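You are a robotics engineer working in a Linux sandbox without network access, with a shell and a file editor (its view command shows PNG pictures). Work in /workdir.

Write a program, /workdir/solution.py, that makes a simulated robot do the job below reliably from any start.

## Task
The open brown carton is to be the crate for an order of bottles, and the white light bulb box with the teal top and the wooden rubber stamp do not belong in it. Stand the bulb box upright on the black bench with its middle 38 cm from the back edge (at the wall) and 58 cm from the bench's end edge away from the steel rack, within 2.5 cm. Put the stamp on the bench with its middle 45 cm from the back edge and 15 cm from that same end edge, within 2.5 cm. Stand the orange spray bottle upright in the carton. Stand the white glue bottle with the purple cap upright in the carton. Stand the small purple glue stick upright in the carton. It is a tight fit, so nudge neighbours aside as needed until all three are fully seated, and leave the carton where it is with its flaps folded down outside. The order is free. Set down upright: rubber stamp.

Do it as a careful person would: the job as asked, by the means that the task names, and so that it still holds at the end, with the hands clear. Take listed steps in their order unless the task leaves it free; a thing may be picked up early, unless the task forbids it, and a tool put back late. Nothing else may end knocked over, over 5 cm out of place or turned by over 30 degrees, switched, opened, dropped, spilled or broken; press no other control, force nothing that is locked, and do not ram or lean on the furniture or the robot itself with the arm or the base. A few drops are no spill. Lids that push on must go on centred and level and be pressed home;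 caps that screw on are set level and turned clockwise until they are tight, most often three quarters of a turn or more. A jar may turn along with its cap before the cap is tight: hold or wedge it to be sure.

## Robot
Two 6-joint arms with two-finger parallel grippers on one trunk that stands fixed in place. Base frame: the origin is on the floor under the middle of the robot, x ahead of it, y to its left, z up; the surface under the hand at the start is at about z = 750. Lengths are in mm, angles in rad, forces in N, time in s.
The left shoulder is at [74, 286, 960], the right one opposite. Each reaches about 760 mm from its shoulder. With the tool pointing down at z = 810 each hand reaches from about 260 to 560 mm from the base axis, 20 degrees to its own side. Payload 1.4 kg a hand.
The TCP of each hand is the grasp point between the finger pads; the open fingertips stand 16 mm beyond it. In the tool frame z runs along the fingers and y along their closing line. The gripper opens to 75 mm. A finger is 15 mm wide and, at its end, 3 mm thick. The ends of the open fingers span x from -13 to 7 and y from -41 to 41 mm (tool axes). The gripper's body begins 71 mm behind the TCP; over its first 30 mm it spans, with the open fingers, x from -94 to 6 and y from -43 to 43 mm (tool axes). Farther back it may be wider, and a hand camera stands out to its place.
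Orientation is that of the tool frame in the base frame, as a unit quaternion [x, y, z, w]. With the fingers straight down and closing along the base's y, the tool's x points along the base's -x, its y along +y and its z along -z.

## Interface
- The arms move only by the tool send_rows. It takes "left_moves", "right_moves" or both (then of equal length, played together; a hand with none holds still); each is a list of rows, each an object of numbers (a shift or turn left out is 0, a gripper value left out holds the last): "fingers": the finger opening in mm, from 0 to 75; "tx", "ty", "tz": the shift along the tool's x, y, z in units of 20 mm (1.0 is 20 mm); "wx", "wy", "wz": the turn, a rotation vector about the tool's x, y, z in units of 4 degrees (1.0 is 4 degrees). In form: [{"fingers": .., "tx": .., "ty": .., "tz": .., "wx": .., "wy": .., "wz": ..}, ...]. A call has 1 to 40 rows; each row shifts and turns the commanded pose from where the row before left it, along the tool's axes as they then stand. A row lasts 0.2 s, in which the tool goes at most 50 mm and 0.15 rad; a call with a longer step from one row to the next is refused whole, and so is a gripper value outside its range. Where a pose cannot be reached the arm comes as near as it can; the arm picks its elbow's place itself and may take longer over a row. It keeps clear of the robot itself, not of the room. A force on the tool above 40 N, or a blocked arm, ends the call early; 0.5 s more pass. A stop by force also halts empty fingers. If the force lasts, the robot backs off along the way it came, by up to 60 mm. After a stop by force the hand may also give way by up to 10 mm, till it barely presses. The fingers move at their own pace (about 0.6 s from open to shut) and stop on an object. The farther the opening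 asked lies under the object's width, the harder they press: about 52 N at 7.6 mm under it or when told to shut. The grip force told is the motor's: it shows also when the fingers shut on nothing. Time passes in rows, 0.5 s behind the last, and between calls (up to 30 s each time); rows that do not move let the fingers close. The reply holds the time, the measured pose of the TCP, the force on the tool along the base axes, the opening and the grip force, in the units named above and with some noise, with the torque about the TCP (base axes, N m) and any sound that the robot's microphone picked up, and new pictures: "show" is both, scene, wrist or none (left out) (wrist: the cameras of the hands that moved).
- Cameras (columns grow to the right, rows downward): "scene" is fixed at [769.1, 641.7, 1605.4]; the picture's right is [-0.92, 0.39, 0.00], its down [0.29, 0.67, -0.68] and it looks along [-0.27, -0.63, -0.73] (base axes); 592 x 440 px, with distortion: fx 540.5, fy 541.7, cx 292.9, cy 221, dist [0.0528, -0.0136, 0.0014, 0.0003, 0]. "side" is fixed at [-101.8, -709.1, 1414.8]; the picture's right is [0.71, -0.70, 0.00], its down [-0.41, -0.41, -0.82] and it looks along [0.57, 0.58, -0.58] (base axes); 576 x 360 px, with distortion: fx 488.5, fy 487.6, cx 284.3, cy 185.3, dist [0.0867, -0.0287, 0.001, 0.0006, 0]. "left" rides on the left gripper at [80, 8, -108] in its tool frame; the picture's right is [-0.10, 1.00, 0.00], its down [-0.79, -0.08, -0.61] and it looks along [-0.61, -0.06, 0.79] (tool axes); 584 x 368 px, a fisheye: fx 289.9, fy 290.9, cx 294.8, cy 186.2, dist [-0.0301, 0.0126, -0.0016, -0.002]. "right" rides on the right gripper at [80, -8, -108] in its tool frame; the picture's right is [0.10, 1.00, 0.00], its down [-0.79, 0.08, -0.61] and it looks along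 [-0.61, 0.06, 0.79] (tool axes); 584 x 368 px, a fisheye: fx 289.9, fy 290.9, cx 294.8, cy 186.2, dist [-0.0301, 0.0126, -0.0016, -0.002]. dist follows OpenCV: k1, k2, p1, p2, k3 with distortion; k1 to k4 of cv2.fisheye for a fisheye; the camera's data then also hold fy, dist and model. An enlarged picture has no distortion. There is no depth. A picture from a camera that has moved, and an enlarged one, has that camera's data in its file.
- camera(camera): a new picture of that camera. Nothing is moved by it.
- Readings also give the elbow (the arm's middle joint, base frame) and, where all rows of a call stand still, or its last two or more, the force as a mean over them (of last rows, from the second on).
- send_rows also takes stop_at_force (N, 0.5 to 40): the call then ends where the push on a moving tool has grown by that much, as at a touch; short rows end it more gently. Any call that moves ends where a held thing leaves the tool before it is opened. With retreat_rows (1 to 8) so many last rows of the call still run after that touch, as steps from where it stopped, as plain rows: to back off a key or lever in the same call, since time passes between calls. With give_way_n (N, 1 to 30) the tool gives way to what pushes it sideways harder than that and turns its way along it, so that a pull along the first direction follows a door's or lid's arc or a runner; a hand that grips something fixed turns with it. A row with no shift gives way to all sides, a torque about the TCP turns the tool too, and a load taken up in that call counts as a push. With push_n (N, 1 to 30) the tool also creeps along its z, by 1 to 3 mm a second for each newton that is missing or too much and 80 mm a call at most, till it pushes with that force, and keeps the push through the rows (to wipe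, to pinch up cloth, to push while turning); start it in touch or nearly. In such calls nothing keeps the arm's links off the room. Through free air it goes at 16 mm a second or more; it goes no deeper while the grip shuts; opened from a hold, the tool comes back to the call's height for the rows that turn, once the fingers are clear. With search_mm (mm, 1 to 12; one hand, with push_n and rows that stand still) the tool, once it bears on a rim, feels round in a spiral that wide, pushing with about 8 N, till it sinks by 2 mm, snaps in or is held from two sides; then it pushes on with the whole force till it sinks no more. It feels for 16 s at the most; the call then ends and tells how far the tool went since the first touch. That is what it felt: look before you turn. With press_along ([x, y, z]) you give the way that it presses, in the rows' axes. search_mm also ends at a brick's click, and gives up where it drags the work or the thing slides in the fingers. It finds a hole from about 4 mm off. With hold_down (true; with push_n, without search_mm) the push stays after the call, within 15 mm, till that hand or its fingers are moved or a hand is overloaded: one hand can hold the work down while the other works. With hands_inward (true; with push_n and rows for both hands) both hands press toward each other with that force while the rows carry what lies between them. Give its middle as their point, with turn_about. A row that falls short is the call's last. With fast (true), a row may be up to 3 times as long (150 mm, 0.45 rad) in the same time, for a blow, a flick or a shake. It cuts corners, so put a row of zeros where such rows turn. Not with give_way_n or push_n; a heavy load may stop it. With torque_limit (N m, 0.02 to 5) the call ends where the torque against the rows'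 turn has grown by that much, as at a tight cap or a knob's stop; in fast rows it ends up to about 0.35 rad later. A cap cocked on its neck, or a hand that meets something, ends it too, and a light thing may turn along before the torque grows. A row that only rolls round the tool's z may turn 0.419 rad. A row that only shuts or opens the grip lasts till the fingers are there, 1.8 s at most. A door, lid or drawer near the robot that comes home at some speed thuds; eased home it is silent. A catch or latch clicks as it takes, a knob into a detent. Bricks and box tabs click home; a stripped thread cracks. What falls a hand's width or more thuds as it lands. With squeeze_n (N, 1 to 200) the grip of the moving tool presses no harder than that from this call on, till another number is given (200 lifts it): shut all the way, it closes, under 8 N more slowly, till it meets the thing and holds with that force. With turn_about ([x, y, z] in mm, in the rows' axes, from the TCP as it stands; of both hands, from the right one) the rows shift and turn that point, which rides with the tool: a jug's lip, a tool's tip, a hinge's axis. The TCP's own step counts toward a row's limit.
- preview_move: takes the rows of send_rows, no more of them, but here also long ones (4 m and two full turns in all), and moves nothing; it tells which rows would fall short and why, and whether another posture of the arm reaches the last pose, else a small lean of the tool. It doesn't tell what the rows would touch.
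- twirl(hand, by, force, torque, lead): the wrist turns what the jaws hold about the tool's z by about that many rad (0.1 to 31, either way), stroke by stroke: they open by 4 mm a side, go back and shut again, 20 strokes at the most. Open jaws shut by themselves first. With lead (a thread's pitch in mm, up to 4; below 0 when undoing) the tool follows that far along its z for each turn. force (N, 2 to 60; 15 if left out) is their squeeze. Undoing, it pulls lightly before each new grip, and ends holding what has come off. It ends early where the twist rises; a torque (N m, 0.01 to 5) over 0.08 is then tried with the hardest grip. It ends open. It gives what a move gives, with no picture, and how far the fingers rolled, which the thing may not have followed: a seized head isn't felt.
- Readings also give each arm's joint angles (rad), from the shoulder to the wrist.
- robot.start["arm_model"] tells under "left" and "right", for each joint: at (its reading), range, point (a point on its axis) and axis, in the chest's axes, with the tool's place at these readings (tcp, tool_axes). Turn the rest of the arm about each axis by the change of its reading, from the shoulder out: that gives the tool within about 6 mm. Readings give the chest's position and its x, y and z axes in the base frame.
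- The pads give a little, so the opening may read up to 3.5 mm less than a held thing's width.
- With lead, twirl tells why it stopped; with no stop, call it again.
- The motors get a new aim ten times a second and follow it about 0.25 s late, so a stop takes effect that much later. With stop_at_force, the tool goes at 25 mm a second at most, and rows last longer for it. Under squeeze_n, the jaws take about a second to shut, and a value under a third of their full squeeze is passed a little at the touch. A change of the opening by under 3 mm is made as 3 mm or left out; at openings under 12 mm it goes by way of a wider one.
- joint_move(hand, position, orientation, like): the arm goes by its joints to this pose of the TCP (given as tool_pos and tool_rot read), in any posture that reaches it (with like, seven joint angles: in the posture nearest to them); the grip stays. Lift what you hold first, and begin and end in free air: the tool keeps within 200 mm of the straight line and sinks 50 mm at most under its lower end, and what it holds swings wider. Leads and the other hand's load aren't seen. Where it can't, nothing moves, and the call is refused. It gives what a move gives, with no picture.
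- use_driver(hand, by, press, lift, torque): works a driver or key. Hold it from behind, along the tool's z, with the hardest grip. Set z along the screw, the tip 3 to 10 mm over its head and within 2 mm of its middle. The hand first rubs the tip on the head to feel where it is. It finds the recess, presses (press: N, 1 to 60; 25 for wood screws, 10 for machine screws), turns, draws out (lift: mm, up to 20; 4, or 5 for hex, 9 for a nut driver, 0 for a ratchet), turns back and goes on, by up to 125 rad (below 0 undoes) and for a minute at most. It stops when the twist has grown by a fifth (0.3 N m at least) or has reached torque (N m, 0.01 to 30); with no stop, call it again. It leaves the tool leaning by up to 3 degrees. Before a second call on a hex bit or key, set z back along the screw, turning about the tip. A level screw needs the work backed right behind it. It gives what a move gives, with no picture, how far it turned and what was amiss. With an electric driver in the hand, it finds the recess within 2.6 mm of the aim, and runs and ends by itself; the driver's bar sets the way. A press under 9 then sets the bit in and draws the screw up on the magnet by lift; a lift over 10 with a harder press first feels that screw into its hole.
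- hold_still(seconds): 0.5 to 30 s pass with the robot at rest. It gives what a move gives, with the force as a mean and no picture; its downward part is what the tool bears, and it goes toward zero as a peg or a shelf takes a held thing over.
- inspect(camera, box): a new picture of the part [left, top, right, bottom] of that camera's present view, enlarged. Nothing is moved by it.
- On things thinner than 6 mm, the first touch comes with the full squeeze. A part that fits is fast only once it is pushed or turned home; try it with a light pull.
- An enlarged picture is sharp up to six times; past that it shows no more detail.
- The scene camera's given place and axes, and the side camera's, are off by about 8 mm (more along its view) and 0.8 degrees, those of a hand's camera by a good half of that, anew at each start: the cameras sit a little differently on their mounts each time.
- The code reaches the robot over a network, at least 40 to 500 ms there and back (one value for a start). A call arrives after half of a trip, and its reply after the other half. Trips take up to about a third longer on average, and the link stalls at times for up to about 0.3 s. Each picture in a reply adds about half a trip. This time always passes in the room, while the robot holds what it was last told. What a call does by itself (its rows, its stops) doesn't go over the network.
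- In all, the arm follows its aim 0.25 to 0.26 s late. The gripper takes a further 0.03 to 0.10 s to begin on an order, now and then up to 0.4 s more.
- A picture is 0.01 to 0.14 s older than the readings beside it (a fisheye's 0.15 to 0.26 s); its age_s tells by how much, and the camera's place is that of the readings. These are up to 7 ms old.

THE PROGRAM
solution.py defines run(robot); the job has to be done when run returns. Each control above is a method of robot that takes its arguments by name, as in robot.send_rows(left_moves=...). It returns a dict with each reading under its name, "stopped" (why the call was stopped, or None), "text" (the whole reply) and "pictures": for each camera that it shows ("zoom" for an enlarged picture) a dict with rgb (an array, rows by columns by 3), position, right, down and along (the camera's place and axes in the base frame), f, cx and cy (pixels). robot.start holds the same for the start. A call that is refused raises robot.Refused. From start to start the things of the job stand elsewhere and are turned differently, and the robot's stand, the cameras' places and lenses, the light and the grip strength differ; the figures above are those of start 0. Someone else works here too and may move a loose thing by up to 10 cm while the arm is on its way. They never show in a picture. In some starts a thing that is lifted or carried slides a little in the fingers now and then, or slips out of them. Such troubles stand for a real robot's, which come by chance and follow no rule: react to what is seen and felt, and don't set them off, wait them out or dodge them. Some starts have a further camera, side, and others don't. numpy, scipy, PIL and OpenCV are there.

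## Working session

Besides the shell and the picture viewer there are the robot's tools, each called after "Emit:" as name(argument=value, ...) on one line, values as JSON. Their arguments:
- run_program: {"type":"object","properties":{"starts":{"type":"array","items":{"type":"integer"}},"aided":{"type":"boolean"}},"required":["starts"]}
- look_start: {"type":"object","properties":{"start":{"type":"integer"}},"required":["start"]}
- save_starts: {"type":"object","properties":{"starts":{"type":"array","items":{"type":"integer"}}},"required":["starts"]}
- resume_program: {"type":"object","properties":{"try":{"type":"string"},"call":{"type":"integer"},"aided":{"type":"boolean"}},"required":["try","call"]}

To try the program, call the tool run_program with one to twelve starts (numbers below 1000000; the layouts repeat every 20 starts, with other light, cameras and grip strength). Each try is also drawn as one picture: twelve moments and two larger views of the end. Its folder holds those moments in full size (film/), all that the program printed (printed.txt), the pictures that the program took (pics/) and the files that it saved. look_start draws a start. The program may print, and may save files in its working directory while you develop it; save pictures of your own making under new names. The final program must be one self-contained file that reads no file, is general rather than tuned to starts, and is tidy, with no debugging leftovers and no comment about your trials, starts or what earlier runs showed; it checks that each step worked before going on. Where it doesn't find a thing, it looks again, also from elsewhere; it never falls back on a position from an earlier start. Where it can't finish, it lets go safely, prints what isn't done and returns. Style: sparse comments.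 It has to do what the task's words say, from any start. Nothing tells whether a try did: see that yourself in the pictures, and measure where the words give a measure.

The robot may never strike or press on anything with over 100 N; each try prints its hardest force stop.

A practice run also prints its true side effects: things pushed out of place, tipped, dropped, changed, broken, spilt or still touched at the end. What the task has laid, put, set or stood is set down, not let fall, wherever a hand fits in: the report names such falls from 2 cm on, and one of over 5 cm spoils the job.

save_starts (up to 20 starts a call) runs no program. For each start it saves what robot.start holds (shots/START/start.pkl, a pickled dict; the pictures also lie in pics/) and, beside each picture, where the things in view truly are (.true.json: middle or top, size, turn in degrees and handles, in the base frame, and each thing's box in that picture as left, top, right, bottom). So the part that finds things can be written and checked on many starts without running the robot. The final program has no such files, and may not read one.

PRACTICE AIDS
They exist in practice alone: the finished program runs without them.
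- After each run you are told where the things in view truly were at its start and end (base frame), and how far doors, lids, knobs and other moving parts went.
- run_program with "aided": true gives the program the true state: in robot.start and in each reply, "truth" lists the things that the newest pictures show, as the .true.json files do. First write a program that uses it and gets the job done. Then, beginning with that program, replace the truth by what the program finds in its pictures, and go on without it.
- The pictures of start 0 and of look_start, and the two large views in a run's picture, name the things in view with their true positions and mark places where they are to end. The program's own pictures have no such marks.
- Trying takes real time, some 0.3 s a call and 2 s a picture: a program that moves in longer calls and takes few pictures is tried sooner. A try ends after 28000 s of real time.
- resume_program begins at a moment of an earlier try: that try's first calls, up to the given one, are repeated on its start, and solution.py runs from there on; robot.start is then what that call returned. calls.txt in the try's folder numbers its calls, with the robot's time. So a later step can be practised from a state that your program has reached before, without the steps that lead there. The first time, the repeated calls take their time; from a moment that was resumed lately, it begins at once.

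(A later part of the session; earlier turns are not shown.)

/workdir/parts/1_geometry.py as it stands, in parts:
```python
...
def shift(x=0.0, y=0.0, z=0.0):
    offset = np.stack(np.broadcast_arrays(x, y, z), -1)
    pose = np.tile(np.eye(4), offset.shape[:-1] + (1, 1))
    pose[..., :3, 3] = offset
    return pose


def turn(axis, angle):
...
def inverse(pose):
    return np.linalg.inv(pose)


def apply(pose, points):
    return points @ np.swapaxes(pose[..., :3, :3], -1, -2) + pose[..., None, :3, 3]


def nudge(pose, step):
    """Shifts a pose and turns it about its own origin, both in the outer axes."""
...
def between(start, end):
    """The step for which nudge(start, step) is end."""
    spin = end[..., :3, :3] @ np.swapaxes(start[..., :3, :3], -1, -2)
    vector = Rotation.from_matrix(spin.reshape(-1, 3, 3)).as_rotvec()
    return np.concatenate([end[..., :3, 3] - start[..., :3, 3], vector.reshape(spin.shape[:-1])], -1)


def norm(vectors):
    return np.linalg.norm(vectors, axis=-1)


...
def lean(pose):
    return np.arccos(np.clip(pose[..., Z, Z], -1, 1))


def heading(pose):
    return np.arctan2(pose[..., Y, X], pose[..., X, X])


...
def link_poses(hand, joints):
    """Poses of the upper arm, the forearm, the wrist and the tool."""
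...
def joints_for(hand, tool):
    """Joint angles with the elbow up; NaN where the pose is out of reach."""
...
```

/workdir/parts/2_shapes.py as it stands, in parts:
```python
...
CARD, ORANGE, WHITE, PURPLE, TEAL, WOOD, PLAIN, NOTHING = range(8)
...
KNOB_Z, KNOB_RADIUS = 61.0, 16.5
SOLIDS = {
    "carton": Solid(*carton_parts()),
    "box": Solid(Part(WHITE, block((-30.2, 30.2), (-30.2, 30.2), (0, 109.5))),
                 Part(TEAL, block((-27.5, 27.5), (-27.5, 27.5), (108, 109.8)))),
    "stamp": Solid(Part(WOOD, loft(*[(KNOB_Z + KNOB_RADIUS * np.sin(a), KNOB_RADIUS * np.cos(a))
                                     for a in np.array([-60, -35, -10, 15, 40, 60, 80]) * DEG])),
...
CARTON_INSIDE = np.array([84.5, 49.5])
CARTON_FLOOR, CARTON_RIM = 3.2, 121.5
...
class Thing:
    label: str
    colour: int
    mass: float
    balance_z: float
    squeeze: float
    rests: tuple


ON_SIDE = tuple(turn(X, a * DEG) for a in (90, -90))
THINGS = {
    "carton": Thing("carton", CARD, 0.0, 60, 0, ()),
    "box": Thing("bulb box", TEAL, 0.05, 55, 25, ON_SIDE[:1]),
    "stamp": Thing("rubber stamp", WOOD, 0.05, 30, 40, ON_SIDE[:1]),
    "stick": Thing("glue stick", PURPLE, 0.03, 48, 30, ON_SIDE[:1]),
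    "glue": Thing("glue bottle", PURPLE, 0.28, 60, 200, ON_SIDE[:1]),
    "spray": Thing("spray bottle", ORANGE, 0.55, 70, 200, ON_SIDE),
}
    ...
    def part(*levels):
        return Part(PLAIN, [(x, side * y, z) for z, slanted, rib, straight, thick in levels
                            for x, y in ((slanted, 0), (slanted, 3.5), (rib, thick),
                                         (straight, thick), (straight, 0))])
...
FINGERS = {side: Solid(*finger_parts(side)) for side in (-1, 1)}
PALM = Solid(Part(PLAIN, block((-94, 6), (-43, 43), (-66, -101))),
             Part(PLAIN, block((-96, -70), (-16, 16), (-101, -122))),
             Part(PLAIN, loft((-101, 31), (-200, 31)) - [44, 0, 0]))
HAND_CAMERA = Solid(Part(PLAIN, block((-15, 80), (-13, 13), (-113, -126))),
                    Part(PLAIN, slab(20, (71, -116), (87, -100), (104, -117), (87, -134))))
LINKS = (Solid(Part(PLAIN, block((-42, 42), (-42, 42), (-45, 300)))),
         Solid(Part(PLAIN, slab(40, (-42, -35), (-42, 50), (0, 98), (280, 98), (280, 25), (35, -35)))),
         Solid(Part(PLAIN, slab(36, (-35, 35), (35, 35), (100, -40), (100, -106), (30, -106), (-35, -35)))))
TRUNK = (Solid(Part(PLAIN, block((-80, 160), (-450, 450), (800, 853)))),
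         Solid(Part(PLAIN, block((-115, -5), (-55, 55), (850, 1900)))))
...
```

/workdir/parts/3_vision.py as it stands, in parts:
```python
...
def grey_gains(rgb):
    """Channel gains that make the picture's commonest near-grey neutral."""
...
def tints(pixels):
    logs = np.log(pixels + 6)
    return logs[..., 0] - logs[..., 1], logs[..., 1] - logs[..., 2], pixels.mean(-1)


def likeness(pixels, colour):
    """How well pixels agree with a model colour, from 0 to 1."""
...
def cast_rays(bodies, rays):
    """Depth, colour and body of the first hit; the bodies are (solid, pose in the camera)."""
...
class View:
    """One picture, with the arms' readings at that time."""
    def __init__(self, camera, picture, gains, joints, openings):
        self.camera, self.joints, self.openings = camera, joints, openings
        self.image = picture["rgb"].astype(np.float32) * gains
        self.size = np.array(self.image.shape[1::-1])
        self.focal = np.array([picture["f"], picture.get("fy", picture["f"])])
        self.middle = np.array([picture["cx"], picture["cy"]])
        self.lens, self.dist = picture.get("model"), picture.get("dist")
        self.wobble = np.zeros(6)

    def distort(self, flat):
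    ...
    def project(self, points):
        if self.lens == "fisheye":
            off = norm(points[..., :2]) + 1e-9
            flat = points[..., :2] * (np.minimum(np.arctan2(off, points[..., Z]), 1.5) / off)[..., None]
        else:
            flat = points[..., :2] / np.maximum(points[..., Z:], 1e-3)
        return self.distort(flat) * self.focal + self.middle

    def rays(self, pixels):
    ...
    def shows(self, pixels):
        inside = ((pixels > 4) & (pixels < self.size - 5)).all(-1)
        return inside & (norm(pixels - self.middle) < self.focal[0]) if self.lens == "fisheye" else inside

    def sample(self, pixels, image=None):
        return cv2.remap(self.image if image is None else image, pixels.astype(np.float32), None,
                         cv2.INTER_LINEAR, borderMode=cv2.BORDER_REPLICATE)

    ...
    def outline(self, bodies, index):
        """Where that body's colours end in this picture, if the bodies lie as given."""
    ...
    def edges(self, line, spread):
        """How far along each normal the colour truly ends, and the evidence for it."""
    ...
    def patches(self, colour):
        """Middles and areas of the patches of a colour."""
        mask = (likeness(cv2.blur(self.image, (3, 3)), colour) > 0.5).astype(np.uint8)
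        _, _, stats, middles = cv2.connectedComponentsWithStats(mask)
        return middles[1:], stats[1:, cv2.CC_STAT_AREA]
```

View /workdir/start0/pics/000_scene.png

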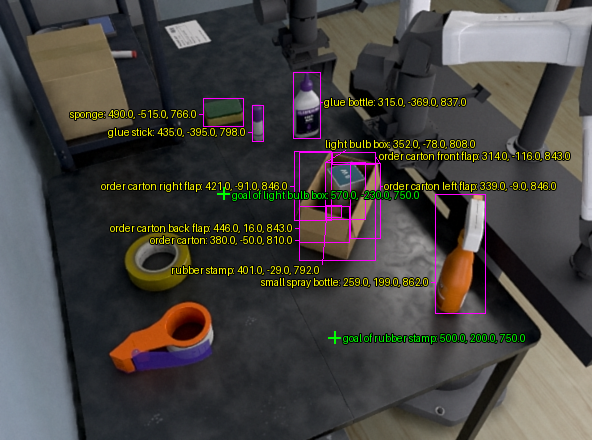

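```bash
cd /workdir; tail -n 8 parts/3_vision.py; cat dev/p_collect.py dev/armerr.py dev/t2.py; sed -n 1,40p dev/vis0.py; ls runs/003_start1 runs/003_start1/pics | head -50; python3 -c "
import pickle
d=pickle.load(open('shots/0/start.pkl','rb'))
print(d.keys())
for k,v in d['pictures'].items(): print(k,{a:(b.shape if hasattr(b,'shape') and b.size>9 else b) for a,b in v.items()})
print(d['text'])
"; cat shots/0/pics/*scene.true.json
```

```text
    def patches(self, colour):
        """Middles and areas of the patches of a colour."""
        mask = (likeness(cv2.blur(self.image, (3, 3)), colour) > 0.5).astype(np.uint8)
        _, _, stats, middles = cv2.connectedComponentsWithStats(mask)
        return middles[1:], stats[1:, cv2.CC_STAT_AREA]


def run(robot):
    s=robot.start; T={t['name']:t for t in s['truth']}
    A={h:Arm(robot,h) for h in SIDE}; log=[]
    def keep(tag,r,h=None):
        if r is not None: log.append((tag,h,{k:v for k,v in r.items() if k not in('text',)}, None if h is None else (A[h].p.copy(),A[h].R.copy())))
    keep('start',s)
    for h,a in A.items():
        az=np.degrees(np.arctan2(a.p[1]-300*SIDE[h],a.p[0]-60))
        a.move(a.p+[0,0,30],rz(np.radians(az))@ry(-0.2)@rz(-np.radians(az))@a.R)
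        a.move(a.p+[0,0,80],rz(np.radians(az))@ry(-0.4)@rz(-np.radians(az))@a.R)
        a.jmove([260,420*SIDE[h],1200],orient(20*SIDE[h],60))
    for cam in ('scene','side'):
        if cam not in s['pictures']: continue
        keep(cam,robot.camera(camera=cam))
        for n,sz in (('order carton',(210,210,125)),('small spray bottle',(100,100,230)),('glue bottle',(70,70,180)),('glue stick',(30,30,100))):
            c=np.array(T[n]['centre'])
            if n=='order carton': c[2]=810
            keep(cam+':'+n,zoom_at(robot,cam,s['pictures'][cam],boxpts(c,sz),4))
    c=np.array(T['order carton']['centre']); rng=np.random.default_rng(int(s['pictures']['scene']['position'][0]*10))
    for h,a in A.items():
        k=0
        while k<9:
            az0=np.degrees(np.arctan2(c[1]-300*SIDE[h],c[0]-60))
            R=orient(az0+rng.uniform(-40,40),rng.uniform(5,60),rng.uniform(-70,70))
            d=R@np.array([-0.3,0,0.95]); p=np.array([c[0],c[1],850])+rng.normal(0,25,3)-d*rng.uniform(130,330)
            q=ik(h,p,R)
            if margin(q)<0.1 or p[2]<(1040 if h=='left' else 990) or q[2]<0.6 or (p+R@[80,8,-108])[2]<1040 or p[0]<200 or (p+R@[-94,0,-71])[2]<1030: continue
            q0=ik(h,a.p,a.R)
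            if min(fk(h,q0+(q-q0)*t)[0][2] for t in np.linspace(0,1,20))<(1020 if h=='left' else 975): continue
            k+=1
            keep('hand',a.jmove(p,R,show='wrist'),h)
        a.move(a.p+[-20,0,30],orient(az0,50))
        a.jmove([260,420*SIDE[h],1200],orient(20*SIDE[h],60))
    pickle.dump(log,open('log.pkl','wb'))
from vis0 import *
from scipy.optimize import least_squares
np.set_printoptions(precision=2,suppress=True,linewidth=170)
V=pickle.load(open('views.pkl','rb'))
def jac(h,q):
    p,R=fk(h,q); J=[]
    for i in range(6):
        p2,R2=fk(h,q+np.eye(6)[i]*1e-5); J.append(np.r_[p2-p,Rot.from_matrix(R2@R.T).as_rotvec()]/1e-5)
    return np.array(J).T
def pot(h,q):
    p,R,(p1,p2,p3,p4)=fk(h,q,True)
    return 9.81e-3*(1.3*(p1[2]+p2[2])/2+1.0*(p2[2]+p3[2])/2+0.45*(p3[2]+p4[2])/2+0.4*p4[2]+0.7*(p+R@[-44,0,-95])[2])
def tau(h,q): return np.array([-(pot(h,q+np.eye(6)[i]*1e-4)-pot(h,q))/1e-4 for i in range(6)])
if __name__=='__main__':
  for run in ('003_start1','003_start4','003_start9'):
    for h in SIDE:
        D=[v for v in V if v['run']==run and v['h']==h]
        Q=[q6(v['r'],h) for v in D]; TA=[tau(h,q) for q in Q]
        M=[]
        for v in D:
            R0,p0=campose(v['pics'][0]); pt,Rt=pose(v['r'],h); M.append((Rt.T@R0,Rt.T@(p0-pt)))
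        Rm=Rot.from_matrix([m[0] for m in M]).mean().as_matrix(); pm=np.mean([m[1] for m in M],0)
        def res(x,mode,pr=True):
            out=[]
            for v,q,t in zip(D,Q,TA):
                dq=np.radians(x[:6]+(x[12:18]*t if mode>0 else 0))
                p,R=fk(h,q+dq); p0,R0=fk(h,q)
                if mode>1: p=p+x[18:21]
                Rc=R@rv(np.radians(x[9:12]))@Rm; pc=p+R@(pm+x[6:9])
                out.append(np.r_[v['p']-pc,np.degrees(Rot.from_matrix(v['R']@Rc.T).as_rotvec())*5])
            if not pr: return np.array(out)
            return np.r_[np.ravel(out),x[:6]/3,x[6:9]/4,x[9:12]/.5,x[12:18]/2,x[18:]/10]
        for mode in (0,1,2):
            s=least_squares(res,np.zeros(21),args=(mode,)); r=res(s.x,mode,False)
            print(run,h,mode,'rms mm',np.sqrt((r[:,:3]**2).mean()).round(2),'deg',(np.sqrt((r[:,3:]**2).mean())/5).round(2),'off',s.x[:6],'mount',s.x[6:12],'c',s.x[12:18] if mode else '',s.x[18:] if mode>1 else '')
  print(np.array(TA))
from armerr import *
import shapefit,json
from warp import warp
shapefit.install(json.load(open('shape.json')))
for run in ('003_start1','003_start4'):
  for h in SIDE:
    D=[v for v in V if v['run']==run and v['h']==h]
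    for v in D[:5]:
        p,R=pose(v['r'],h); pc,Rc=v['cmd']
        print(run,h,'dp',p-pc,'dq',np.degrees(q6(v['r'],h)-ik(h,pc,Rc)),'F',v['r'][h+'_wrist_force'])
ims=[]
for run,h in (('003_start4','scene'),('003_start4','side'),('003_start1','scene')):
    v=[v for v in V if v['run']==run and v['h']==h][0]
    c=dict(v['pics'][0]); print(run,h,v['p']-c['position'],np.degrees(Rot.from_matrix(v['R']@campose(c)[0].T).as_rotvec()))
    c.update(position=v['p'],right=v['R'][:,0],down=v['R'][:,1],along=v['R'][:,2])
    o=v['B']['carton'][1]
    X,Y=np.meshgrid(np.arange(-300,680,1.5),np.arange(520,-1000,-1.5)); P=o+np.stack([X,Y,0*X],-1).reshape(-1,3)
    uv=project(c,P).reshape(X.shape+(2,)).astype(np.float32); im=cv2.remap(c['rgb'],uv[...,0],uv[...,1],cv2.INTER_LINEAR); im=(255*(im/255.)**.6).astype(np.uint8)
    for x in range(-300,680,100): im[::4,int((x+300)/1.5)]=(0,255,0); cv2.putText(im,str(x),(int((x+300)/1.5),12),0,.4,(255,255,0))
    for y in range(-900,520,100): im[int((520-y)/1.5),::4]=(0,255,0); cv2.putText(im,str(y),(0,int((520-y)/1.5)),0,.4,(255,255,0))
    im[::2,int(870/1.5)]=(255,0,0)
    ims.append(im)
cv2.imwrite('t.png',np.hstack(ims)[...,::-1])
from base import *
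from scipy.spatial import ConvexHull
from scipy.ndimage import map_coordinates
CARD,ORANGE,WHITE,PURPLE,TEAL,WOOD,DARK,NONE=range(8)
class Part:
    def __init__(s,colour,v):
        v=np.array(v,float); h=ConvexHull(v)
        s.colour=colour; s.v=v[h.vertices]; s.planes=np.unique(h.equations.round(4),axis=0)
        s.c=(s.v.min(0)+s.v.max(0))/2; s.r=np.linalg.norm(s.v-s.c,axis=1).max()
def block(x,y,z): return [(a,b,c) for a in x for b in y for c in z]
def ring(z,a,b=None,x=0,e=2,n=24):
    t=np.arange(n)*2*np.pi/n; c,s=np.cos(t),np.sin(t); k=(abs(c)**e+abs(s)**e)**(-1/e)
    return np.stack([x+a*c*k,(b or a)*s*k,np.full(n,z)],1)
def loft(*rings): return np.vstack([ring(*r) for r in rings])
def slab(xz,w): return [(x,y,z) for x,z in xz for y in(-w,w)]
def carton():
    P=[Part(CARD,block((-87.5,87.5),(-52.5,52.5),(0,3)))]
    for s in(-1,1):
        P+=[Part(CARD,block((-87.5,87.5),(49.5*s,52.5*s),(0,120))),Part(CARD,block((84.5*s,87.5*s),(-52.5,52.5),(0,118)))]
        P+=[Part(CARD,[(x,s*y,z) for x in(-86,86) for y,z in((51,121),(53.5,121.5),(64,70.5),(66.5,71))])]
        P+=[Part(CARD,[(s*x,y,z) for y in(-50,50) for x,z in((86,118),(88.5,118.5),(99,67.5),(101.5,68))])]
    return P
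SH=dict(carton=carton(),
 box=[Part(WHITE,block((-30,30),(-30,30),(0,109))),Part(TEAL,block((-28.5,28.5),(-28.5,28.5),(108,109.3)))],
 spray=[Part(ORANGE,loft((0,39,22,0,2.6),(7,44,26,0,2.6),(88,44,26,0,2.6),(100,42,24,0,2.4),(143,15,15))),Part(ORANGE,loft((140,14.5),(166,14.5))),Part(ORANGE,loft((165,17.5),(185,17.5))),Part(ORANGE,loft((185,11),(198,11))),
   Part(WHITE,slab(((-43,203),(-43,223),(-40,225),(24,225),(32,219),(36,208),(20,195),(-10,195)),12)),Part(WHITE,slab(((20,195),(36,208),(42,190),(38,186)),12)),
   Part(ORANGE,block((-56,-43),(-7.5,7.5),(205,220))),Part(ORANGE,slab(((-40,202),(-30,200),(-38,177),(-45,175)),5)),Part(ORANGE,slab(((-38,177),(-45,175),(-42,156),(-37,156)),5))],
 glue=[Part(WHITE,loft((0,30,18,0,3),(5,33,21,0,3),(100,33,21,0,3),(110,30,19,0,2.5),(133,13,13))),Part(PURPLE,loft((133,15),(150,15))),Part(PURPLE,loft((150,7.5),(175,3.5)))],
 stick=[Part(WHITE,loft((0,12),(58,12))),Part(PURPLE,loft((58,12.4),(94,12.4),(97,9.5)))],
 stamp=[Part(WOOD,block((-31,31),(-16,16),(4,24))),Part(WOOD,loft((24,8),(50,7))),Part(WOOD,loft((48,8),(54,14),(62,16),(70,14),(76,8),(78,3)))])
def fingers(w):
    P=[]
    for s in(-1,1):
        P.append(Part(DARK,[(x,s*(w/2+y),z) for x,y,z in((0,0,16),(7,0,16),(0,3,16),(7,3,16),(7,0,-55),(7,30,-52),(-65,0,-55),(-60,20,-55))]))
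        P.append(Part(DARK,block((-100,7),(s*w/2,s*(w/2+28)),(-55,-70))))
    P.append(Part(DARK,block((-94,6),(-43,43),(-60,-100))))
    return P
def unproject(c,uv):
    x=(uv[:,0]-c['cx'])/c['f']; y=(uv[:,1]-c['cy'])/c.get('fy',c['f']); m=c.get('model')
    if m=='fisheye':
runs/003_start1:
calls.txt
film
film.png
log.pkl
pics
printed.txt
solution.py

runs/003_start1/pics:
000_left.json
000_left.png
000_right.json
000_right.png
000_scene.json
000_scene.png
000_side.json
000_side.png
008_scene.json
008_scene.png
009_zoom.json
009_zoom.png
010_zoom.json
010_zoom.png
011_zoom.json
011_zoom.png
012_zoom.json
012_zoom.png
013_side.json
013_side.png
014_zoom.json
014_zoom.png
015_zoom.json
015_zoom.png
016_zoom.json
016_zoom.png
017_zoom.json
017_zoom.png
018_left.json
018_left.png
019_left.json
019_left.png
021_left.json
021_left.png
022_left.json
022_left.png
023_left.json
023_left.png
025_left.json
025_left.png
dict_keys(['stopped', 'text', 't', 'left_tool_pos', 'left_tool_rot', 'left_wrist_force', 'left_moment', 'left_grip_width', 'left_grasp_force', 'left_joint angles', 'left_elbow', 'right_tool_pos', 'right_tool_rot', 'right_wrist_force', 'right_moment', 'right_grip_width', 'right_grasp_force', 'right_joint angles', 'right_elbow', 'chest position', 'chest axes', 'pictures', 'arm_model'])
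scene {'position': array([ 769.1,  641.7, 1605.4]), 'right': array([-0.9205,  0.3907,  0.    ]), 'down': array([ 0.2859,  0.6736, -0.6815]), 'along': array([-0.2663, -0.6274, -0.7318]), 'f': 540.5, 'cx': 292.9, 'cy': 221.0, 'fy': 541.7, 'dist': array([ 0.0528, -0.0136,  0.0014,  0.0003,  0.    ]), 'model': 'radial', 'age_s': 0.087, 'rgb': (440, 592, 3)}
right {'position': array([ 226.8, -308.4, 1083.1]), 'right': array([-0.1015,  0.9949,  0.0048]), 'down': array([0.7792, 0.0765, 0.6222]), 'along': array([ 0.6185,  0.0669, -0.7829]), 'f': 289.9, 'cx': 294.8, 'cy': 186.2, 'fy': 290.9, 'dist': array([-0.0301,  0.0126, -0.0016, -0.002 ]), 'model': 'fisheye', 'age_s': 0.233, 'rgb': (368, 584, 3)}
left {'position': array([ 189.2,   55.5, 1085.2]), 'right': array([1.029e-01, 9.947e-01, 3.000e-04]), 'down': array([ 0.7813, -0.081 ,  0.6189]), 'along': array([ 0.6156, -0.0634, -0.7855]), 'f': 289.9, 'cx': 294.8, 'cy': 186.2, 'fy': 290.9, 'dist': array([-0.0301,  0.0126, -0.0016, -0.002 ]), 'model': 'fisheye', 'age_s': 0.207, 'rgb': (368, 584, 3)}
side {'position': array([-101.8, -709.1, 1414.8]), 'right': array([ 0.7105, -0.7037,  0.    ]), 'down': array([-0.4056, -0.4096, -0.8172]), 'along': array([ 0.575 ,  0.5806, -0.5764]), 'f': 488.5, 'cx': 284.3, 'cy': 185.3, 'fy': 487.6, 'dist': array([ 0.0867, -0.0287,  0.001 ,  0.0006,  0.    ]), 'model': 'radial', 'age_s': 0.115, 'rgb': (360, 576, 3)}
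t: 0.0
left_tool_pos: [269.7, 46.8, 978.7]
left_tool_rot: [0.003, 1.0, 0.0, 0.004]
left_wrist_force: [-0.2, 0.5, -0.4]
left_moment: [0.04, -0.03, 0.0]
left_grip_width: 75.1
left_grasp_force: 0.1
left_joint angles: [0.787, 0.328, 0.0, 1.447, 1.361, 1.576, 0.782]
left_elbow: [133.8, 226.0, 1210.0]
right_tool_pos: [307.7, -299.0, 975.5]
right_tool_rot: [-0.003, 1.0, 0.003, 0.006]
right_wrist_force: [0.7, -0.4, -0.2]
right_moment: [-0.03, 0.03, -0.02]
right_grip_width: 75.1
right_grasp_force: 0.1
right_joint angles: [0.0, 0.065, 0.0, 1.775, 1.29, 1.566, -0.003]
right_elbow: [97.0, -300.0, 1222.8]
chest position: [0.1, -0.0, 960.0]
chest axes: [[1.0, 0.0, 0.0], [0.0, 1.0, 0.0], [0.0, 0.0, 1.0]]
{"time_s": 0.0, "things": [{"name": "light bulb box", "centre": [352.0, -78.0, 808.0], "size": [60.0, 60.0, 109.0], "yaw": -90.0, "tilt": 0, "foot_top_z": [753.0, 863.0], "box": [325, 162, 365, 219]}, {"name": "black bench top", "top": [660.0, -60.0, 750.0], "size": [740.0, 480.0], "yaw": -90.0}, {"name": "rubber stamp", "centre": [401.0, -29.0, 792.0], "size": [62.0, 32.0, 78.0], "yaw": -90.0, "tilt": 0, "foot_top_z": [753.0, 831.0], "handles": [[401.0, -29.0, 814.0]], "box": [326, 205, 341, 217]}, {"name": "small spray bottle", "centre": [259.0, 199.0, 862.0], "size": [99.0, 52.0, 225.0], "yaw": 52.0, "tilt": 0, "foot_top_z": [750.0, 975.0], "box": [435, 194, 485, 313]}, {"name": "glue bottle", "centre": [315.0, -369.0, 837.0], "size": [66.0, 42.0, 175.0], "yaw": 179.0, "tilt": 0, "foot_top_z": [750.0, 925.0], "box": [293, 72, 320, 138]}, {"name": "glue stick", "centre": [435.0, -395.0, 798.0], "size": [25.0, 24.0, 97.0], "yaw": -2.0, "tilt": 0, "foot_top_z": [750.0, 847.0], "box": [252, 105, 263, 141]}, {"name": "small spray bottle trigger", "centre": [240.0, 175.0, 930.0], "handles":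 [[236.0, 170.0, 925.0]], "moves": "turns", "axis": [0.79, -0.62, 0.0], "pivot": [242.0, 179.0, 953.0], "now": -0.0, "shut_open": [0.0, 20.0]}, {"name": "order carton left flap", "centre": [339.0, -9.0, 846.0], "handles": [[335.0, -5.0, 828.0]], "moves": "turns", "axis": [-0.71, -0.71, 0.0], "pivot": [343.0, -13.0, 871.0], "now": 255.0, "shut_open": [0.0, 125.0], "box": [350, 163, 380, 238]}, {"name": "order carton front flap", "centre": [314.0, -116.0, 843.0], "handles": [[311.0, -119.0, 824.0]], "moves": "turns", "axis": [0.71, -0.71, 0.0], "pivot": [318.0, -112.0, 868.0], "now": 255.0, "shut_open": [0.0, 125.0], "box": [332, 152, 375, 164]}, {"name": "order carton back flap", "centre": [446.0, 16.0, 843.0], "handles": [[449.0, 19.0, 824.0]], "moves": "turns", "axis": [-0.71, 0.71, 0.0], "pivot": [442.0, 12.0, 868.0], "now": 255.0, "shut_open": [0.0, 125.0], "box": [299, 206, 349, 242]}, {"name": "order carton", "centre": [380.0, -50.0, 810.0], "size": [105.0, 175.0, 120.0], "yaw": -45.0, "tilt": 0, "foot_top_z": [750.0, 870.0], "box": [299, 152, 375, 260]}, {"name": "order carton right flap", "centre": [421.0, -91.0, 846.0], "handles": [[425.0, -95.0, 828.0]], "moves": "turns", "axis": [0.71, 0.71, 0.0], "pivot": [417.0, -87.0, 871.0], "now": 255.0, "shut_open": [0.0, 125.0], "box": [294, 151, 331, 220]}, {"name": "sponge", "centre": [490.0, -515.0, 766.0], "corners": [[537.0, -489.0, 753.0], [448.0, -481.0, 753.0], [443.0, -541.0, 753.0], [532.0, -549.0, 767.0]], "top_z": 782.0, "box": [203, 98, 243, 126]}]}
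```

```bash
cd /workdir; python3 - <<'E'
import re
s=open('parts/3_vision.py').read()
s=s.replace("        self.wobble = np.zeros(6)\n","        self.pose = None\n")
s=s.rstrip('\n')+'''

    def match(self, bodies, index, reach):
        """How well a body's colours agree with the picture, and the shift that suits them best."""
        solid, pose = bodies[index]
        corners = self.project(apply(pose, solid.corners))
        if not self.shows(corners).any():
            return np.nan, np.zeros(2)
        step = max(1.0, np.ptp(corners, axis=0).max() / 32)
        pad = int(reach / step) + 1
        axes = [np.arange(low - (pad + 4) * step, high + (pad + 4) * step, step)
                for low, high in zip(corners.min(0), corners.max(0))]
        wide = np.stack(np.meshgrid(*axes), -1)
        grid = wide[pad:-pad, pad:-pad]
        _, colour, owner = [a.reshape(grid.shape[:2])
                            for a in cast_rays(bodies, self.rays(grid.reshape(-1, 2)))]
        seen, shown, scores = self.sample(wide), self.shows(grid), []
        for shade in {part.colour for part in solid.parts} - {PLAIN}:
            own = ((owner == index) & (colour == shade) & shown).astype(np.float32)
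            near, far = (cv2.dilate(own, np.ones((n, n), np.uint8)) for n in (3, 7))
            border = (far - near) * (colour != shade) * shown
            if own.sum() > 10 and border.any():
                template = own / own.sum() - border / border.sum()
                scores.append(cv2.matchTemplate(likeness(seen, shade), template, cv2.TM_CCORR))
        if not scores:
            return np.nan, np.zeros(2)
        _, score, _, best = cv2.minMaxLoc((np.mean(scores, 0) + np.min(scores, 0)) / 2)
        return score, (np.array(best) - pad) * step


'''
open('parts/3_vision.py','w').write(s)
E
cat > parts/4_world.py <<'E'
# ---------------------------------------------------------------- what is known of the bench

def spread_of(across, up, tilt, spin):
    return np.array([across, across, up, tilt * DEG, tilt * DEG, spin * DEG])


def moved(value, step):
    return nudge(value, step) if value.ndim == 2 else value + step


def camera_pose(picture):
    pose = np.eye(4)
    pose[:3] = np.stack([picture[key] for key in ("right", "down", "along", "position")], 1)
    return pose


def read_joints(reply, hand):
    return np.delete(reply[f"{hand}_joint angles"], 2)


def hand_bodies(tool, opening):
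    return [(PALM, tool), (HAND_CAMERA, tool)] + [
        (finger, tool @ shift(y=side * opening / 2)) for side, finger in FINGERS.items()]


def resting(name, rest, floor):
    """The thing turned to a resting attitude, its lowest point on the floor."""
    return shift(z=floor - apply(rest, SOLIDS[name].corners)[:, Z].min()) @ rest


class World:
    """A Kalman filter over the cameras, the arms' errors and the things' poses."""

    def __init__(self, state=(), covariance=np.zeros((0, 0))):
        self.state, self.covariance = dict(state), covariance.copy()

    def copy(self):
        return World(self.state, self.covariance)

    def adopt(self, other):
        self.state, self.covariance = other.state, other.covariance

    def mount_cameras(self, start):
        for camera, picture in start["pictures"].items():
            if camera in SIDES:
                tool = link_poses(camera, read_joints(start, camera))[-1]
                self.add(camera, inverse(tool) @ camera_pose(picture), spread_of(3.5, 4, 0.45, 0.45))
                self.add((camera, "base"), np.eye(4), spread_of(8, 8, 0.1, 0.1))
                self.add((camera, "joints"), np.zeros(6), np.array([1, 1.2, 1.2, 3, 3, 3]) * DEG)
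            else:
                self.add(camera, camera_pose(picture), spread_of(8, 8, 0.7, 0.7))

    def slot(self, key):
        return 6 * list(self.state).index(key) + np.arange(6)

    def add(self, key, value, spread):
        self.drop(key)
        self.state[key] = value
        self.covariance = np.pad(self.covariance, (0, 6))
        self.loosen(key, spread)

    def drop(self, key):
        if key in self.state:
            self.covariance = np.delete(np.delete(self.covariance, self.slot(key), 0), self.slot(key), 1)
            del self.state[key]

    def loosen(self, key, spread):
        self.covariance[self.slot(key), self.slot(key)] += spread ** 2

    @property
    def things(self):
        return {name: self.state[name] for name in THINGS if name in self.state}

    def links(self, hand, joints):
        """True poses of the links and the tool at these readings."""
        base = self.state[hand, "base"]
        return [base @ pose for pose in link_poses(hand, joints + self.state[hand, "joints"])]

    def joints(self, hand, tool):
        """The readings at which the tool truly has this pose."""
        return joints_for(hand, inverse(self.state[hand, "base"]) @ tool) - self.state[hand, "joints"]

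    def arm_bodies(self, hand, joints, opening):
        *links, tool = self.links(hand, joints)
        return list(zip(LINKS, links)) + hand_bodies(tool, opening)

    def eye(self, view):
        pose = self.state[view.camera]
        if view.camera in SIDES:
            pose = self.links(view.camera, view.joints[view.camera])[-1] @ pose
        return nudge(pose, self.state.get(view, np.zeros(6)))

    def eye_slopes(self, view):
        slopes, pose = np.zeros((6, len(self.covariance))), self.eye(view)
        for key in (view, view.camera, (view.camera, "base"), (view.camera, "joints")):
            if key in self.state:
                varied = World({**self.state, key: moved(self.state[key], 1e-4 * np.eye(6))})
                slopes[:, self.slot(key)] = between(pose, varied.eye(view)).T / 1e-4
        return slopes

    def scenery(self, view, eye):
        """The things, then the robot's parts, with their poses in the camera's frame."""
        bodies = [(SOLIDS[name], pose) for name, pose in self.things.items()]
        for hand in SIDES:
            bodies += [(solid, pose) for solid, pose in
                       self.arm_bodies(hand, view.joints[hand], view.openings[hand])
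                       if hand != view.camera or solid is PALM or solid in FINGERS.values()]
        bodies += [(solid, np.eye(4)) for solid in TRUNK]
        return [(solid, inverse(eye) @ pose) for solid, pose in bodies]

    def outlines(self, view, names):
        """Each thing's outline, and the slopes of its points along their normals over the state."""
        eye, eye_slopes = self.eye(view), self.eye_slopes(view)
        bodies = self.scenery(view, eye)
        for name in names:
            line = view.outline(bodies, list(self.things).index(name))
            if len(line) < 8:
                continue
            pose = self.state[name]
            points = apply(pose, line.points)
            probes = view.project(apply(inverse(eye), points + 0.01 * np.eye(3)[:, None]))
            slope = ((probes - line.pixels) * line.normals).sum(-1).T / 0.01
            slopes = -np.hstack([slope, np.cross(points - eye[:3, 3], slope)]) @ eye_slopes
            slopes[:, self.slot(name)] += np.hstack([slope, np.cross(points - pose[:3, 3], slope)])
            yield name, line, slopes

    def fit(self, views, names):
        """Fits the outlines of these things. Gives the share of each outline that was found."""
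        for view in views:
            self.add(view, np.zeros(6), view.unsteadiness)
        prior, knowledge = dict(self.state), np.linalg.inv(self.covariance)
        change, information, shares = np.zeros(len(knowledge)), knowledge, {}
        for attempt in range(7):
            rows, settled = [], attempt > 0
            for view in views:
                for name, line, slopes in self.outlines(view, names):
                    noise = np.hypot(0.5, 0.5 * view.focal[0] / line.depth)
                    doubt = np.sqrt(((slopes @ self.covariance) * slopes).sum(1)) * 0.5 ** attempt
                    settled &= np.median(doubt / noise) < 2
                    offset, evidence = view.edges(line, np.hypot(doubt, 2 * noise))
                    rows.append((slopes, offset + slopes @ change, noise, doubt, evidence,
                                 np.full(len(line), min(1.0, 40 / len(line))), np.full(len(line), name)))
            if not rows:
                break
            slopes, offset, noise, doubt, evidence, worth, owner = map(np.concatenate, zip(*rows))
            for narrowing in (1.5, 1.0, 0.7, 0.5, 0.35, 0.25):
                width = np.hypot(narrowing * doubt, 1.5 * noise)
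                weight = worth * evidence / noise ** 2 / (1 + ((offset - slopes @ change) / width) ** 2) ** 2
                information = knowledge + (slopes.T * weight) @ slopes
                change = np.linalg.solve(information, slopes.T @ (weight * offset))
            self.state = {key: moved(value, step) for (key, value), step in zip(prior.items(), change.reshape(-1, 6))}
            found = evidence * (abs(offset - slopes @ change) < 2.5 * noise)
            shares = {name: np.average(found[owner == name], weights=worth[owner == name])
                      for name in names if worth[owner == name].sum() >= 15}
            if settled:
                break
        self.covariance = np.linalg.inv(information)
        for view in views:
            view.pose = self.eye(view)
            self.drop(view)
        return shares

    def agreement(self, name, views):
        index = list(self.things).index(name)
        scores = [view.match(self.scenery(view, self.eye(view)), index, 1)[0] for view in views]
        return np.nanmean(scores) if np.isfinite(scores).any() else 0.0

    def floor_at(self, point):
        if "carton" in self.state:
            local = apply(inverse(self.state["carton"]), point[None])[0]
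            if (abs(local[:2]) < CARTON_INSIDE).all():
                return BENCH_Z + CARTON_FLOOR
        return BENCH_Z

    def guesses(self, name, view, rests):
        """Scored poses at which a thing would explain a patch of its colour."""
        solid, thing, eye = SOLIDS[name], THINGS[name], self.eye(view)
        key = np.vstack([part.corners for part in solid.parts if part.colour == thing.colour])
        mark, girth = (key.min(0) + key.max(0)) / 2, np.sort(np.ptp(key, axis=0))
        if name == "stamp":
            mark = np.array([0, 0, KNOB_Z])
        bodies = self.scenery(view, eye)
        middles, areas = view.patches(thing.colour)
        taken = cast_rays(bodies, view.rays(middles))[1] == thing.colour if len(areas) else []

        def reached(pixel, height):
            ray = eye[:3, :3] @ view.rays(pixel[None])[0]
            return eye[:3, 3] + ray * (height - eye[Z, 3]) / min(ray[Z], -1e-3)

        for middle, area, known in zip(middles, areas, taken):
            for rest in rests if area > 12 and not known else ():
                pose = resting(name, rest, BENCH_Z)
                height = apply(pose, mark[None])[0, Z]
                point = reached(middle, height)
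                scale = view.focal[0] / norm(point - eye[:3, 3])
                if not (within_bench(point) and 0.06 < area / (girth[1] * girth[2] * scale ** 2) < 6):
                    continue
                period = thing.period if lean(rest) < 0.1 else 360
                for yaw in np.arange(0, period, 22.5) * DEG:
                    turned = turn(Z, yaw) @ pose
                    placed = shift(*(point - apply(turned, mark[None])[0])) @ turned
                    score, slide = view.match(bodies[:1 * (name != "carton")] + [(solid, inverse(eye) @ placed)],
                                              1 * (name != "carton"), 0.3 * girth[2] * scale + 2)
                    if score > 0.2:
                        spot = reached(middle + slide, height)
                        yield score, shift(*(spot - point) + [0, 0, self.floor_at(spot) - BENCH_Z]) @ placed

    def find(self, name, views, fallen=False):
        """Looks for a thing all over these pictures."""
        self.drop(name)
        rests = (np.eye(4), *THINGS[name].rests) if fallen else (np.eye(4),)
        guesses = sorted((guess for view in views for guess in self.guesses(name, view, rests)),
                         key=lambda guess: -guess[0])
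        tried, best, best_score = [], None, 0.0
        for _, pose in guesses:
            if len(tried) == 5:
                break
            if any(norm(step[:3]) < 20 and norm(step[3:]) < 0.6 for step in [between(pose, p) for p in tried]):
                continue
            tried.append(pose)
            trial = self.copy()
            trial.add(name, pose, spread_of(8, 0.3, 0.2, 12) if lean(pose) < 0.1 else spread_of(8, 3, 6, 12))
            share = trial.fit(views, [name]).get(name, 0)
            score = share * trial.agreement(name, views)
            DEBUG and print("   guess", name, round(_, 2), pose[:3, 3].round(), round(heading(pose) / DEG), "share", round(share, 2), "score", round(score, 2))
            if share > 0.4 and score > max(best_score, 0.15):
                best, best_score = trial, score
        if best:
            self.adopt(best)
        return best is not None


def within_bench(point):
    return 100 < point[X] < 950 and abs(point[Y]) < 700


E
python3 - <<'E'
s=open('/workdir/parts/2_shapes.py').read()
s=s.replace('''    squeeze: float
    rests: tuple
''','''    squeeze: float
    period: int
    rests: tuple
''')
s=s.replace('''Thing("carton", CARD, 0.0, 60, 0, ())''','''Thing("carton", CARD, 0.0, 60, 0, 180, ())''')
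s=s.replace("0.05, 55, 25, ON","0.05, 55, 25, 90, ON").replace("0.05, 30, 40, ON","0.05, 30, 40, 180, ON").replace("0.03, 48, 30, ON","0.03, 48, 30, 1, ON").replace("0.28, 60, 200, ON","0.28, 60, 200, 180, ON").replace("0.55, 70, 200, ON","0.55, 70, 200, 360, ON")
open('/workdir/parts/2_shapes.py','w').write(s)
s=open('/workdir/parts/3_vision.py').read()
s=s.replace("        self.pose = None\n","        self.unsteadiness = np.repeat([0.6, 0.12 * DEG] if camera in SIDES else [0.2, 0.01 * DEG], 3)\n        self.pose = None\n")
open('/workdir/parts/3_vision.py','w').write(s)
E
cat > build.sh <<'E'
#!/bin/sh
# ./build.sh      final program (lines that start with DEBUG are left out)
# ./build.sh dbg  practice program, also written to dev/sol.py
cd /workdir
{ cat parts/*.py; echo; echo "DEBUG = True"; } > dev/sol.py
if [ "$1" = dbg ]; then cat dev/sol.py dev/debug.py > solution.py
elif [ "$1" != lib ]; then cat parts/*.py | grep -v '^ *DEBUG and' > solution.py; fi
E
chmod +x build.sh; ./build.sh lib
cat > dev/util.py <<'E'
import sys,pickle,json,time,glob
sys.path.insert(0,'/workdir/dev')
import sol
from sol import *
np.set_printoptions(precision=2,suppress=True,linewidth=170)
NAMES={'order carton':'carton','light bulb box':'box','rubber stamp':'stamp','glue stick':'stick','glue bottle':'glue','small spray bottle':'spray'}
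def true_poses(T):
    out={}
    for t in T:
        n=NAMES.get(t['name'])
        if not n: continue
        yaw=t['yaw']*DEG+(np.pi/2 if n=='carton' else 0)
        P=shift(t['centre'][0],t['centre'][1],t['foot_top_z'][0])@turn(Z,yaw)
        if n=='spray': P=P@shift(8.3)
        out[n]=P
    return out
def shot(k):
    d=pickle.load(open(f'/workdir/shots/{k}/start.pkl','rb')); T={}
    for f in glob.glob(f'/workdir/shots/{k}/pics/*.true.json'):
        for t in json.load(open(f))['things']: T[t['name']]=t
    return d,true_poses(T.values())
def mkview(cam,r,pic=None,gains=None):
    pic=pic or r['pictures'][cam]
    return View(cam,pic,grey_gains(pic['rgb']) if gains is None else gains,{h:read_joints(r,h) for h in SIDES},{h:r[h+'_grip_width'] for h in SIDES})
def err(n,P,T):
    d=between(T,P); per=THINGS[n].period
    return np.r_[d[:3],0 if per==1 else ((heading(P)-heading(T))/DEG+per/2)%per-per/2]
def draw(w,v,scale=1):
    im=cv2.resize(np.clip(v.image,0,255).astype(np.uint8),None,fx=scale,fy=scale,interpolation=cv2.INTER_CUBIC)
    eye=v.pose if v.pose is not None else w.eye(v)
    B=w.scenery(v,eye)
    for i,n in enumerate(w.things):
        l=v.outline(B,i)
        if not len(l): continue
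        noise=np.hypot(.5,.5*v.focal[0]/l.depth)
        o,e=v.edges(l,2*noise)
        for p,a,b,s in zip(l.pixels,o,e,noise):
            c=(0,255,0) if b>.5 and abs(a)<2.5*s else (255,0,0) if b<=.5 else (255,255,0)
            cv2.circle(im,tuple(int(round(x)) for x in ((p+.5)*scale-.5)*16),16,c,-1,cv2.LINE_AA,4)
    return im
def sheet(ims,path,cols=3):
    H=max(i.shape[0] for i in ims);W=max(i.shape[1] for i in ims)
    ims=[np.pad(i,((0,H-i.shape[0]),(0,W-i.shape[1]),(0,0))) for i in ims]
    ims+=[ims[0]*0]*(-len(ims)%cols)
    cv2.imwrite(path,np.vstack([np.hstack(ims[i:i+cols]) for i in range(0,len(ims),cols)])[...,::-1])
E
cat > dev/t_find.py <<'E'
from util import *
sol.DEBUG=len(sys.argv)<4
ims=[]
for k in map(int,sys.argv[1:]):
    d,T=shot(k); w=World(); w.mount_cameras(d)
    V=[mkview('scene',d)]
    t0=time.time(); line=f'{k}:'
    for n in ('carton','spray','glue','stick','box'):
        ok=w.find(n,V); line+=f' {n} '+(str(err(n,w.state[n],T[n])[[0,1,3]].round().astype(int)) if ok else 'NOT FOUND')
    print(line,round(time.time()-t0,1)); ims.append(draw(w,V[0]))
sheet(ims,'t.png',min(4,len(ims)))
E
cd dev; export OMP_NUM_THREADS=1; python3 t_find.py 0 13
```

```text
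   guess carton 0.69 [374. -46. 750.] 45 share 0.92 score 0.64
   guess carton 0.5 [417.  -3. 750.] 68 share 0.91 score 0.63
   guess carton 0.48 [409. -39. 750.] 90 share 0.15 score 0.07
   guess carton 0.48 [395.  -4. 750.] 158 share 0.4 score 0.18
   guess carton 0.47 [374. -14. 750.] 0 share 0.2 score 0.1
   guess spray 0.65 [257. 208. 750.] -135 share 0.73 score 0.45
   guess spray 0.64 [260. 210. 750.] 45 share 0.8 score 0.54
   guess spray 0.35 [241. 211. 750.] 0 share 0.77 score 0.52
   guess spray 0.34 [230. 196. 750.] 180 share 0.29 score 0.13
   guess spray 0.3 [268. 197. 750.] 90 share 0.8 score 0.54
   guess glue 0.49 [ 307. -361.  750.] 0 share 0.82 score 0.4
   guess glue 0.48 [ 307. -361.  750.] 158 share 0.81 score 0.4
   guess glue 0.46 [ 307. -362.  750.] 112 share 0.73 score 0.35
   guess glue 0.42 [ 312. -364.  750.] 45 share 0.82 score 0.4
   guess glue 0.35 [ 455. -299.  750.] 68 share 0.19 score 0.07
   guess stick 0.78 [ 426. -390.  750.] 0 share 0.97 score 0.75
   guess box 0.35 [343. -79. 753.] 0 share 0.91 score 0.31
   guess box 0.31 [343. -79. 753.] 68 share 0.66 score 0.23
0: carton [-10  -1   0] spray [-5  2  1] glue [-9  4  0] stick [-10   4   0] box [-9  0  0] 1.0
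   guess carton 0.5 [479. -94. 750.] 45 share 0.76 score 0.39
   guess carton 0.45 [478. -70. 750.] 0 share 0.25 score 0.11
   guess carton 0.42 [482. -84. 750.] 158 share 0.32 score 0.14
   guess carton 0.35 [522. -94. 750.] 90 share 0.13 score 0.05
   guess carton 0.32 [491. -49. 750.] 112 share 0.36 score 0.14
   guess spray 0.45 [474. 217. 750.] -90 share 0.66 score 0.31
   guess spray 0.42 [465. 236. 750.] -67 share 0.64 score 0.3
   guess spray 0.42 [470. 200. 750.] 68 share 0.45 score 0.17
   guess spray 0.41 [478. 250. 750.] -112 share 0.42 score 0.15
   guess spray 0.37 [464. 231. 750.] 45 share 0.44 score 0.17
   guess glue 0.5 [ 414. -237.  750.] 23 share 0.81 score 0.41
   guess glue 0.49 [ 414. -237.  750.] 158 share 0.81 score 0.41
   guess glue 0.43 [ 414. -237.  750.] 112 share 0.58 score 0.28
   guess glue 0.36 [ 414. -236.  750.] 68 share 0.77 score 0.4
   guess glue 0.34 [ 574. -508.  750.] 45 share 0.22 score 0.07
   guess stick 0.8 [ 609. -465.  750.] 0 share 0.94 score 0.75
   guess box 0.52 [ 456. -111.  753.] 0 share 0.91 score 0.44
   guess box 0.4 [ 458. -105.  753.] 68 share 0.9 score 0.43
   guess box 0.21 [ 547. -593.  750.] 23 share 0.41 score 0.32
13: carton [ 0  9 -1] spray [ 7 17 -2] glue [ 2 10 -4] stick [2 6 0] box [ 4 15 -1] 1.0
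```

```bash
cd /workdir/dev; export OMP_NUM_THREADS=1; python3 t_find.py $(seq 0 19); python3 - <<'E'
from util import *
for k in range(20):
    d,T=shot(k); v=mkview('scene',d); C=camera_pose(d['pictures']['scene'])
    P=np.array([T['box'][:3,3]+[0,0,110], T['carton'][:3,3]+[110,-465,32]])
    px=v.project(apply(inverse(C),P)); out=[]
    for p in px:
        x,y=p.round().astype(int); c=cv2.blur(v.image,(3,3))[max(y-14,0):y+14,max(x-14,0):x+14].reshape(-1,3)
        if not len(c): continue
        r,ye,l=tints(c); m=r<-.2
        out.append((int(m.sum()),)+tuple(np.median(a[m]).round(2).item() for a in (r,ye,l)) if m.sum() else None)
    print(k,out)
E
```

```text
0: carton [-10  -1   0] spray [-5  2  1] glue [-9  4  0] stick [-10   4   0] box [-9  0  0] 1.0
1: carton [13 -5  1] spray [ 9 -7  1] glue [16 -7 11] stick [15 -6  0] box [ 11 -10   1] 1.0
2: carton [21  6  0] spray [16  7  1] glue [ 19   8 -20] stick [19  9  0] box [16  4  1] 1.1
3: carton [ 428 -546  -45] spray [-7 14 -1] glue [-12  13  -3] stick [-13  13   0] box [-11   7  -1] 0.9
4: carton [-6  0  0] spray [-3  0  0] glue NOT FOUND stick [-6  3  0] box [-5  1 -1] 1.1
5: carton [ 2 10  0] spray [3 9 0] glue [ 5 13  1] stick [ 4 15  0] box [3 6 2] 1.0
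6: carton [ 0 15 -1] spray [-1 14  0] glue [-1 17  6] stick [-2 14  0] box [-3 11  0] 1.0
7: carton [ 6 -2  0] spray [6 0 0] glue [10  1 -4] stick [10  1  0] box [ 7 -2  0] 1.0
8: carton [0 2 0] spray [0 1 1] glue [2 6 3] stick [1 9 0] box [-2  0  0] 1.0
9: carton [-21   7   0] spray [-17   6   0] glue [-21  10  -7] stick [-21   5   0] box [-20   4  -1] 1.1
10: carton [ -5 -10   1] spray NOT FOUND glue [-2 -8  5] stick [-2 -6  0] box [-5 -5  0] 0.9
11: carton [-1 12  0] spray [ 0 11  1] glue [-3 11 -2] stick [-2 11  0] box [-3  8 -1] 1.0
12: carton [19 -5  1] spray [14 -8  2] glue [27 -6  1] stick [27 -5  0] box [ 18 -10   1] 0.9
13: carton [ 0  9 -1] spray [ 7 17 -2] glue [ 2 10 -4] stick [2 6 0] box [ 4 15 -1] 1.0
14: carton [-13   3   0] spray [-12   6  -1] glue [-16   8  -3] stick [-16   6   0] box [-15   2   0] 1.1
15: carton [ 2 12  0] spray [ 0 10  0] glue NOT FOUND stick [ 1 10  0] box [-1  6  0] 1.0
16: carton [21 24  1] spray [18 19  0] glue [25 26  5] stick [23 27  0] box [19 19  1] 1.0
17: carton [-5 -7  0] spray NOT FOUND glue [-6 -6  0] stick [-6 -7  0] box [-7 -4  0] 0.8
18: carton [ 20 -15   0] spray [ 18 -16   0] glue [ 22 -15  -1] stick [ 21 -14   0] box [ 19 -16   1] 1.0
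19: carton [4 7 1] spray [3 6 0] glue [  7   8 -15] stick [ 6 10  0] box [5 5 0] 1.0
0 [(374, -0.4099999964237213, -0.09000000357627869, 81.3499984741211), (431, -0.3499999940395355, 0.30000001192092896, 53.58000183105469)]
1 [(339, -0.36000001430511475, -0.09000000357627869, 94.4800033569336), (428, -0.3100000023841858, 0.27000001072883606, 62.65999984741211)]
2 [(271, -0.3700000047683716, -0.07000000029802322, 62.779998779296875), (417, -0.4300000071525574, 0.4099999964237213, 35.75)]
3 [(407, -0.44999998807907104, -0.10000000149011612, 80.86000061035156), (425, -0.41999998688697815, 0.3400000035762787, 57.56999969482422)]
4 [(344, -0.5099999904632568, -0.07999999821186066, 65.16000366210938), (506, -0.4399999976158142, 0.3700000047683716, 39.130001068115234)]
5 [(270, -0.4300000071525574, -0.07000000029802322, 62.40999984741211), (268, -0.3100000023841858, 0.33000001311302185, 42.7400016784668)]
6 [(303, -0.4399999976158142, -0.07999999821186066, 52.81999969482422), (417, -0.3799999952316284, 0.3799999952316284, 39.959999084472656)]
7 [(394, -0.4399999976158142, -0.10000000149011612, 75.86000061035156), (391, -0.4000000059604645, 0.33000001311302185, 53.439998626708984)]
8 [(280, -0.41999998688697815, -0.07000000029802322, 52.7400016784668), (340, -0.33000001311302185, 0.3400000035762787, 36.38999938964844)]
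9 [(257, -0.41999998688697815, -0.09000000357627869, 70.66999816894531), (344, -0.28999999165534973, 0.2800000011920929, 62.189998626708984)]
10 [(267, -0.2800000011920929, -0.07999999821186066, 89.5199966430664)]
11 [(470, -0.4000000059604645, -0.09000000357627869, 88.11000061035156), (519, -0.3799999952316284, 0.3199999928474426, 53.31999969482422)]
12 [(278, -0.4300000071525574, -0.10000000149011612, 62.25), (282, -0.3499999940395355, 0.2800000011920929, 48.58000183105469)]
13 [(463, -0.36000001430511475, -0.07999999821186066, 69.02999877929688)]
14 [(290, -0.4000000059604645, -0.07000000029802322, 69.5999984741211), (437, -0.4300000071525574, 0.41999998688697815, 44.66999816894531)]
15 [(501, -0.4000000059604645, -0.09000000357627869, 94.83999633789062), (553, -0.3799999952316284, 0.3100000023841858, 57.599998474121094)]
16 [(247, -0.38999998569488525, -0.07000000029802322, 65.37000274658203), (320, -0.3199999928474426, 0.3199999928474426, 44.93000030517578)]
17 [(509, -0.3700000047683716, -0.09000000357627869, 88.25)]
18 [(370, -0.4699999988079071, -0.10000000149011612, 70.83999633789062), (428, -0.3799999952316284, 0.3199999928474426, 55.279998779296875)]
19 [(451, -0.41999998688697815, -0.09000000357627869, 75.0), (438, -0.2800000011920929, 0.27000001072883606, 65.5199966430664)]
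```

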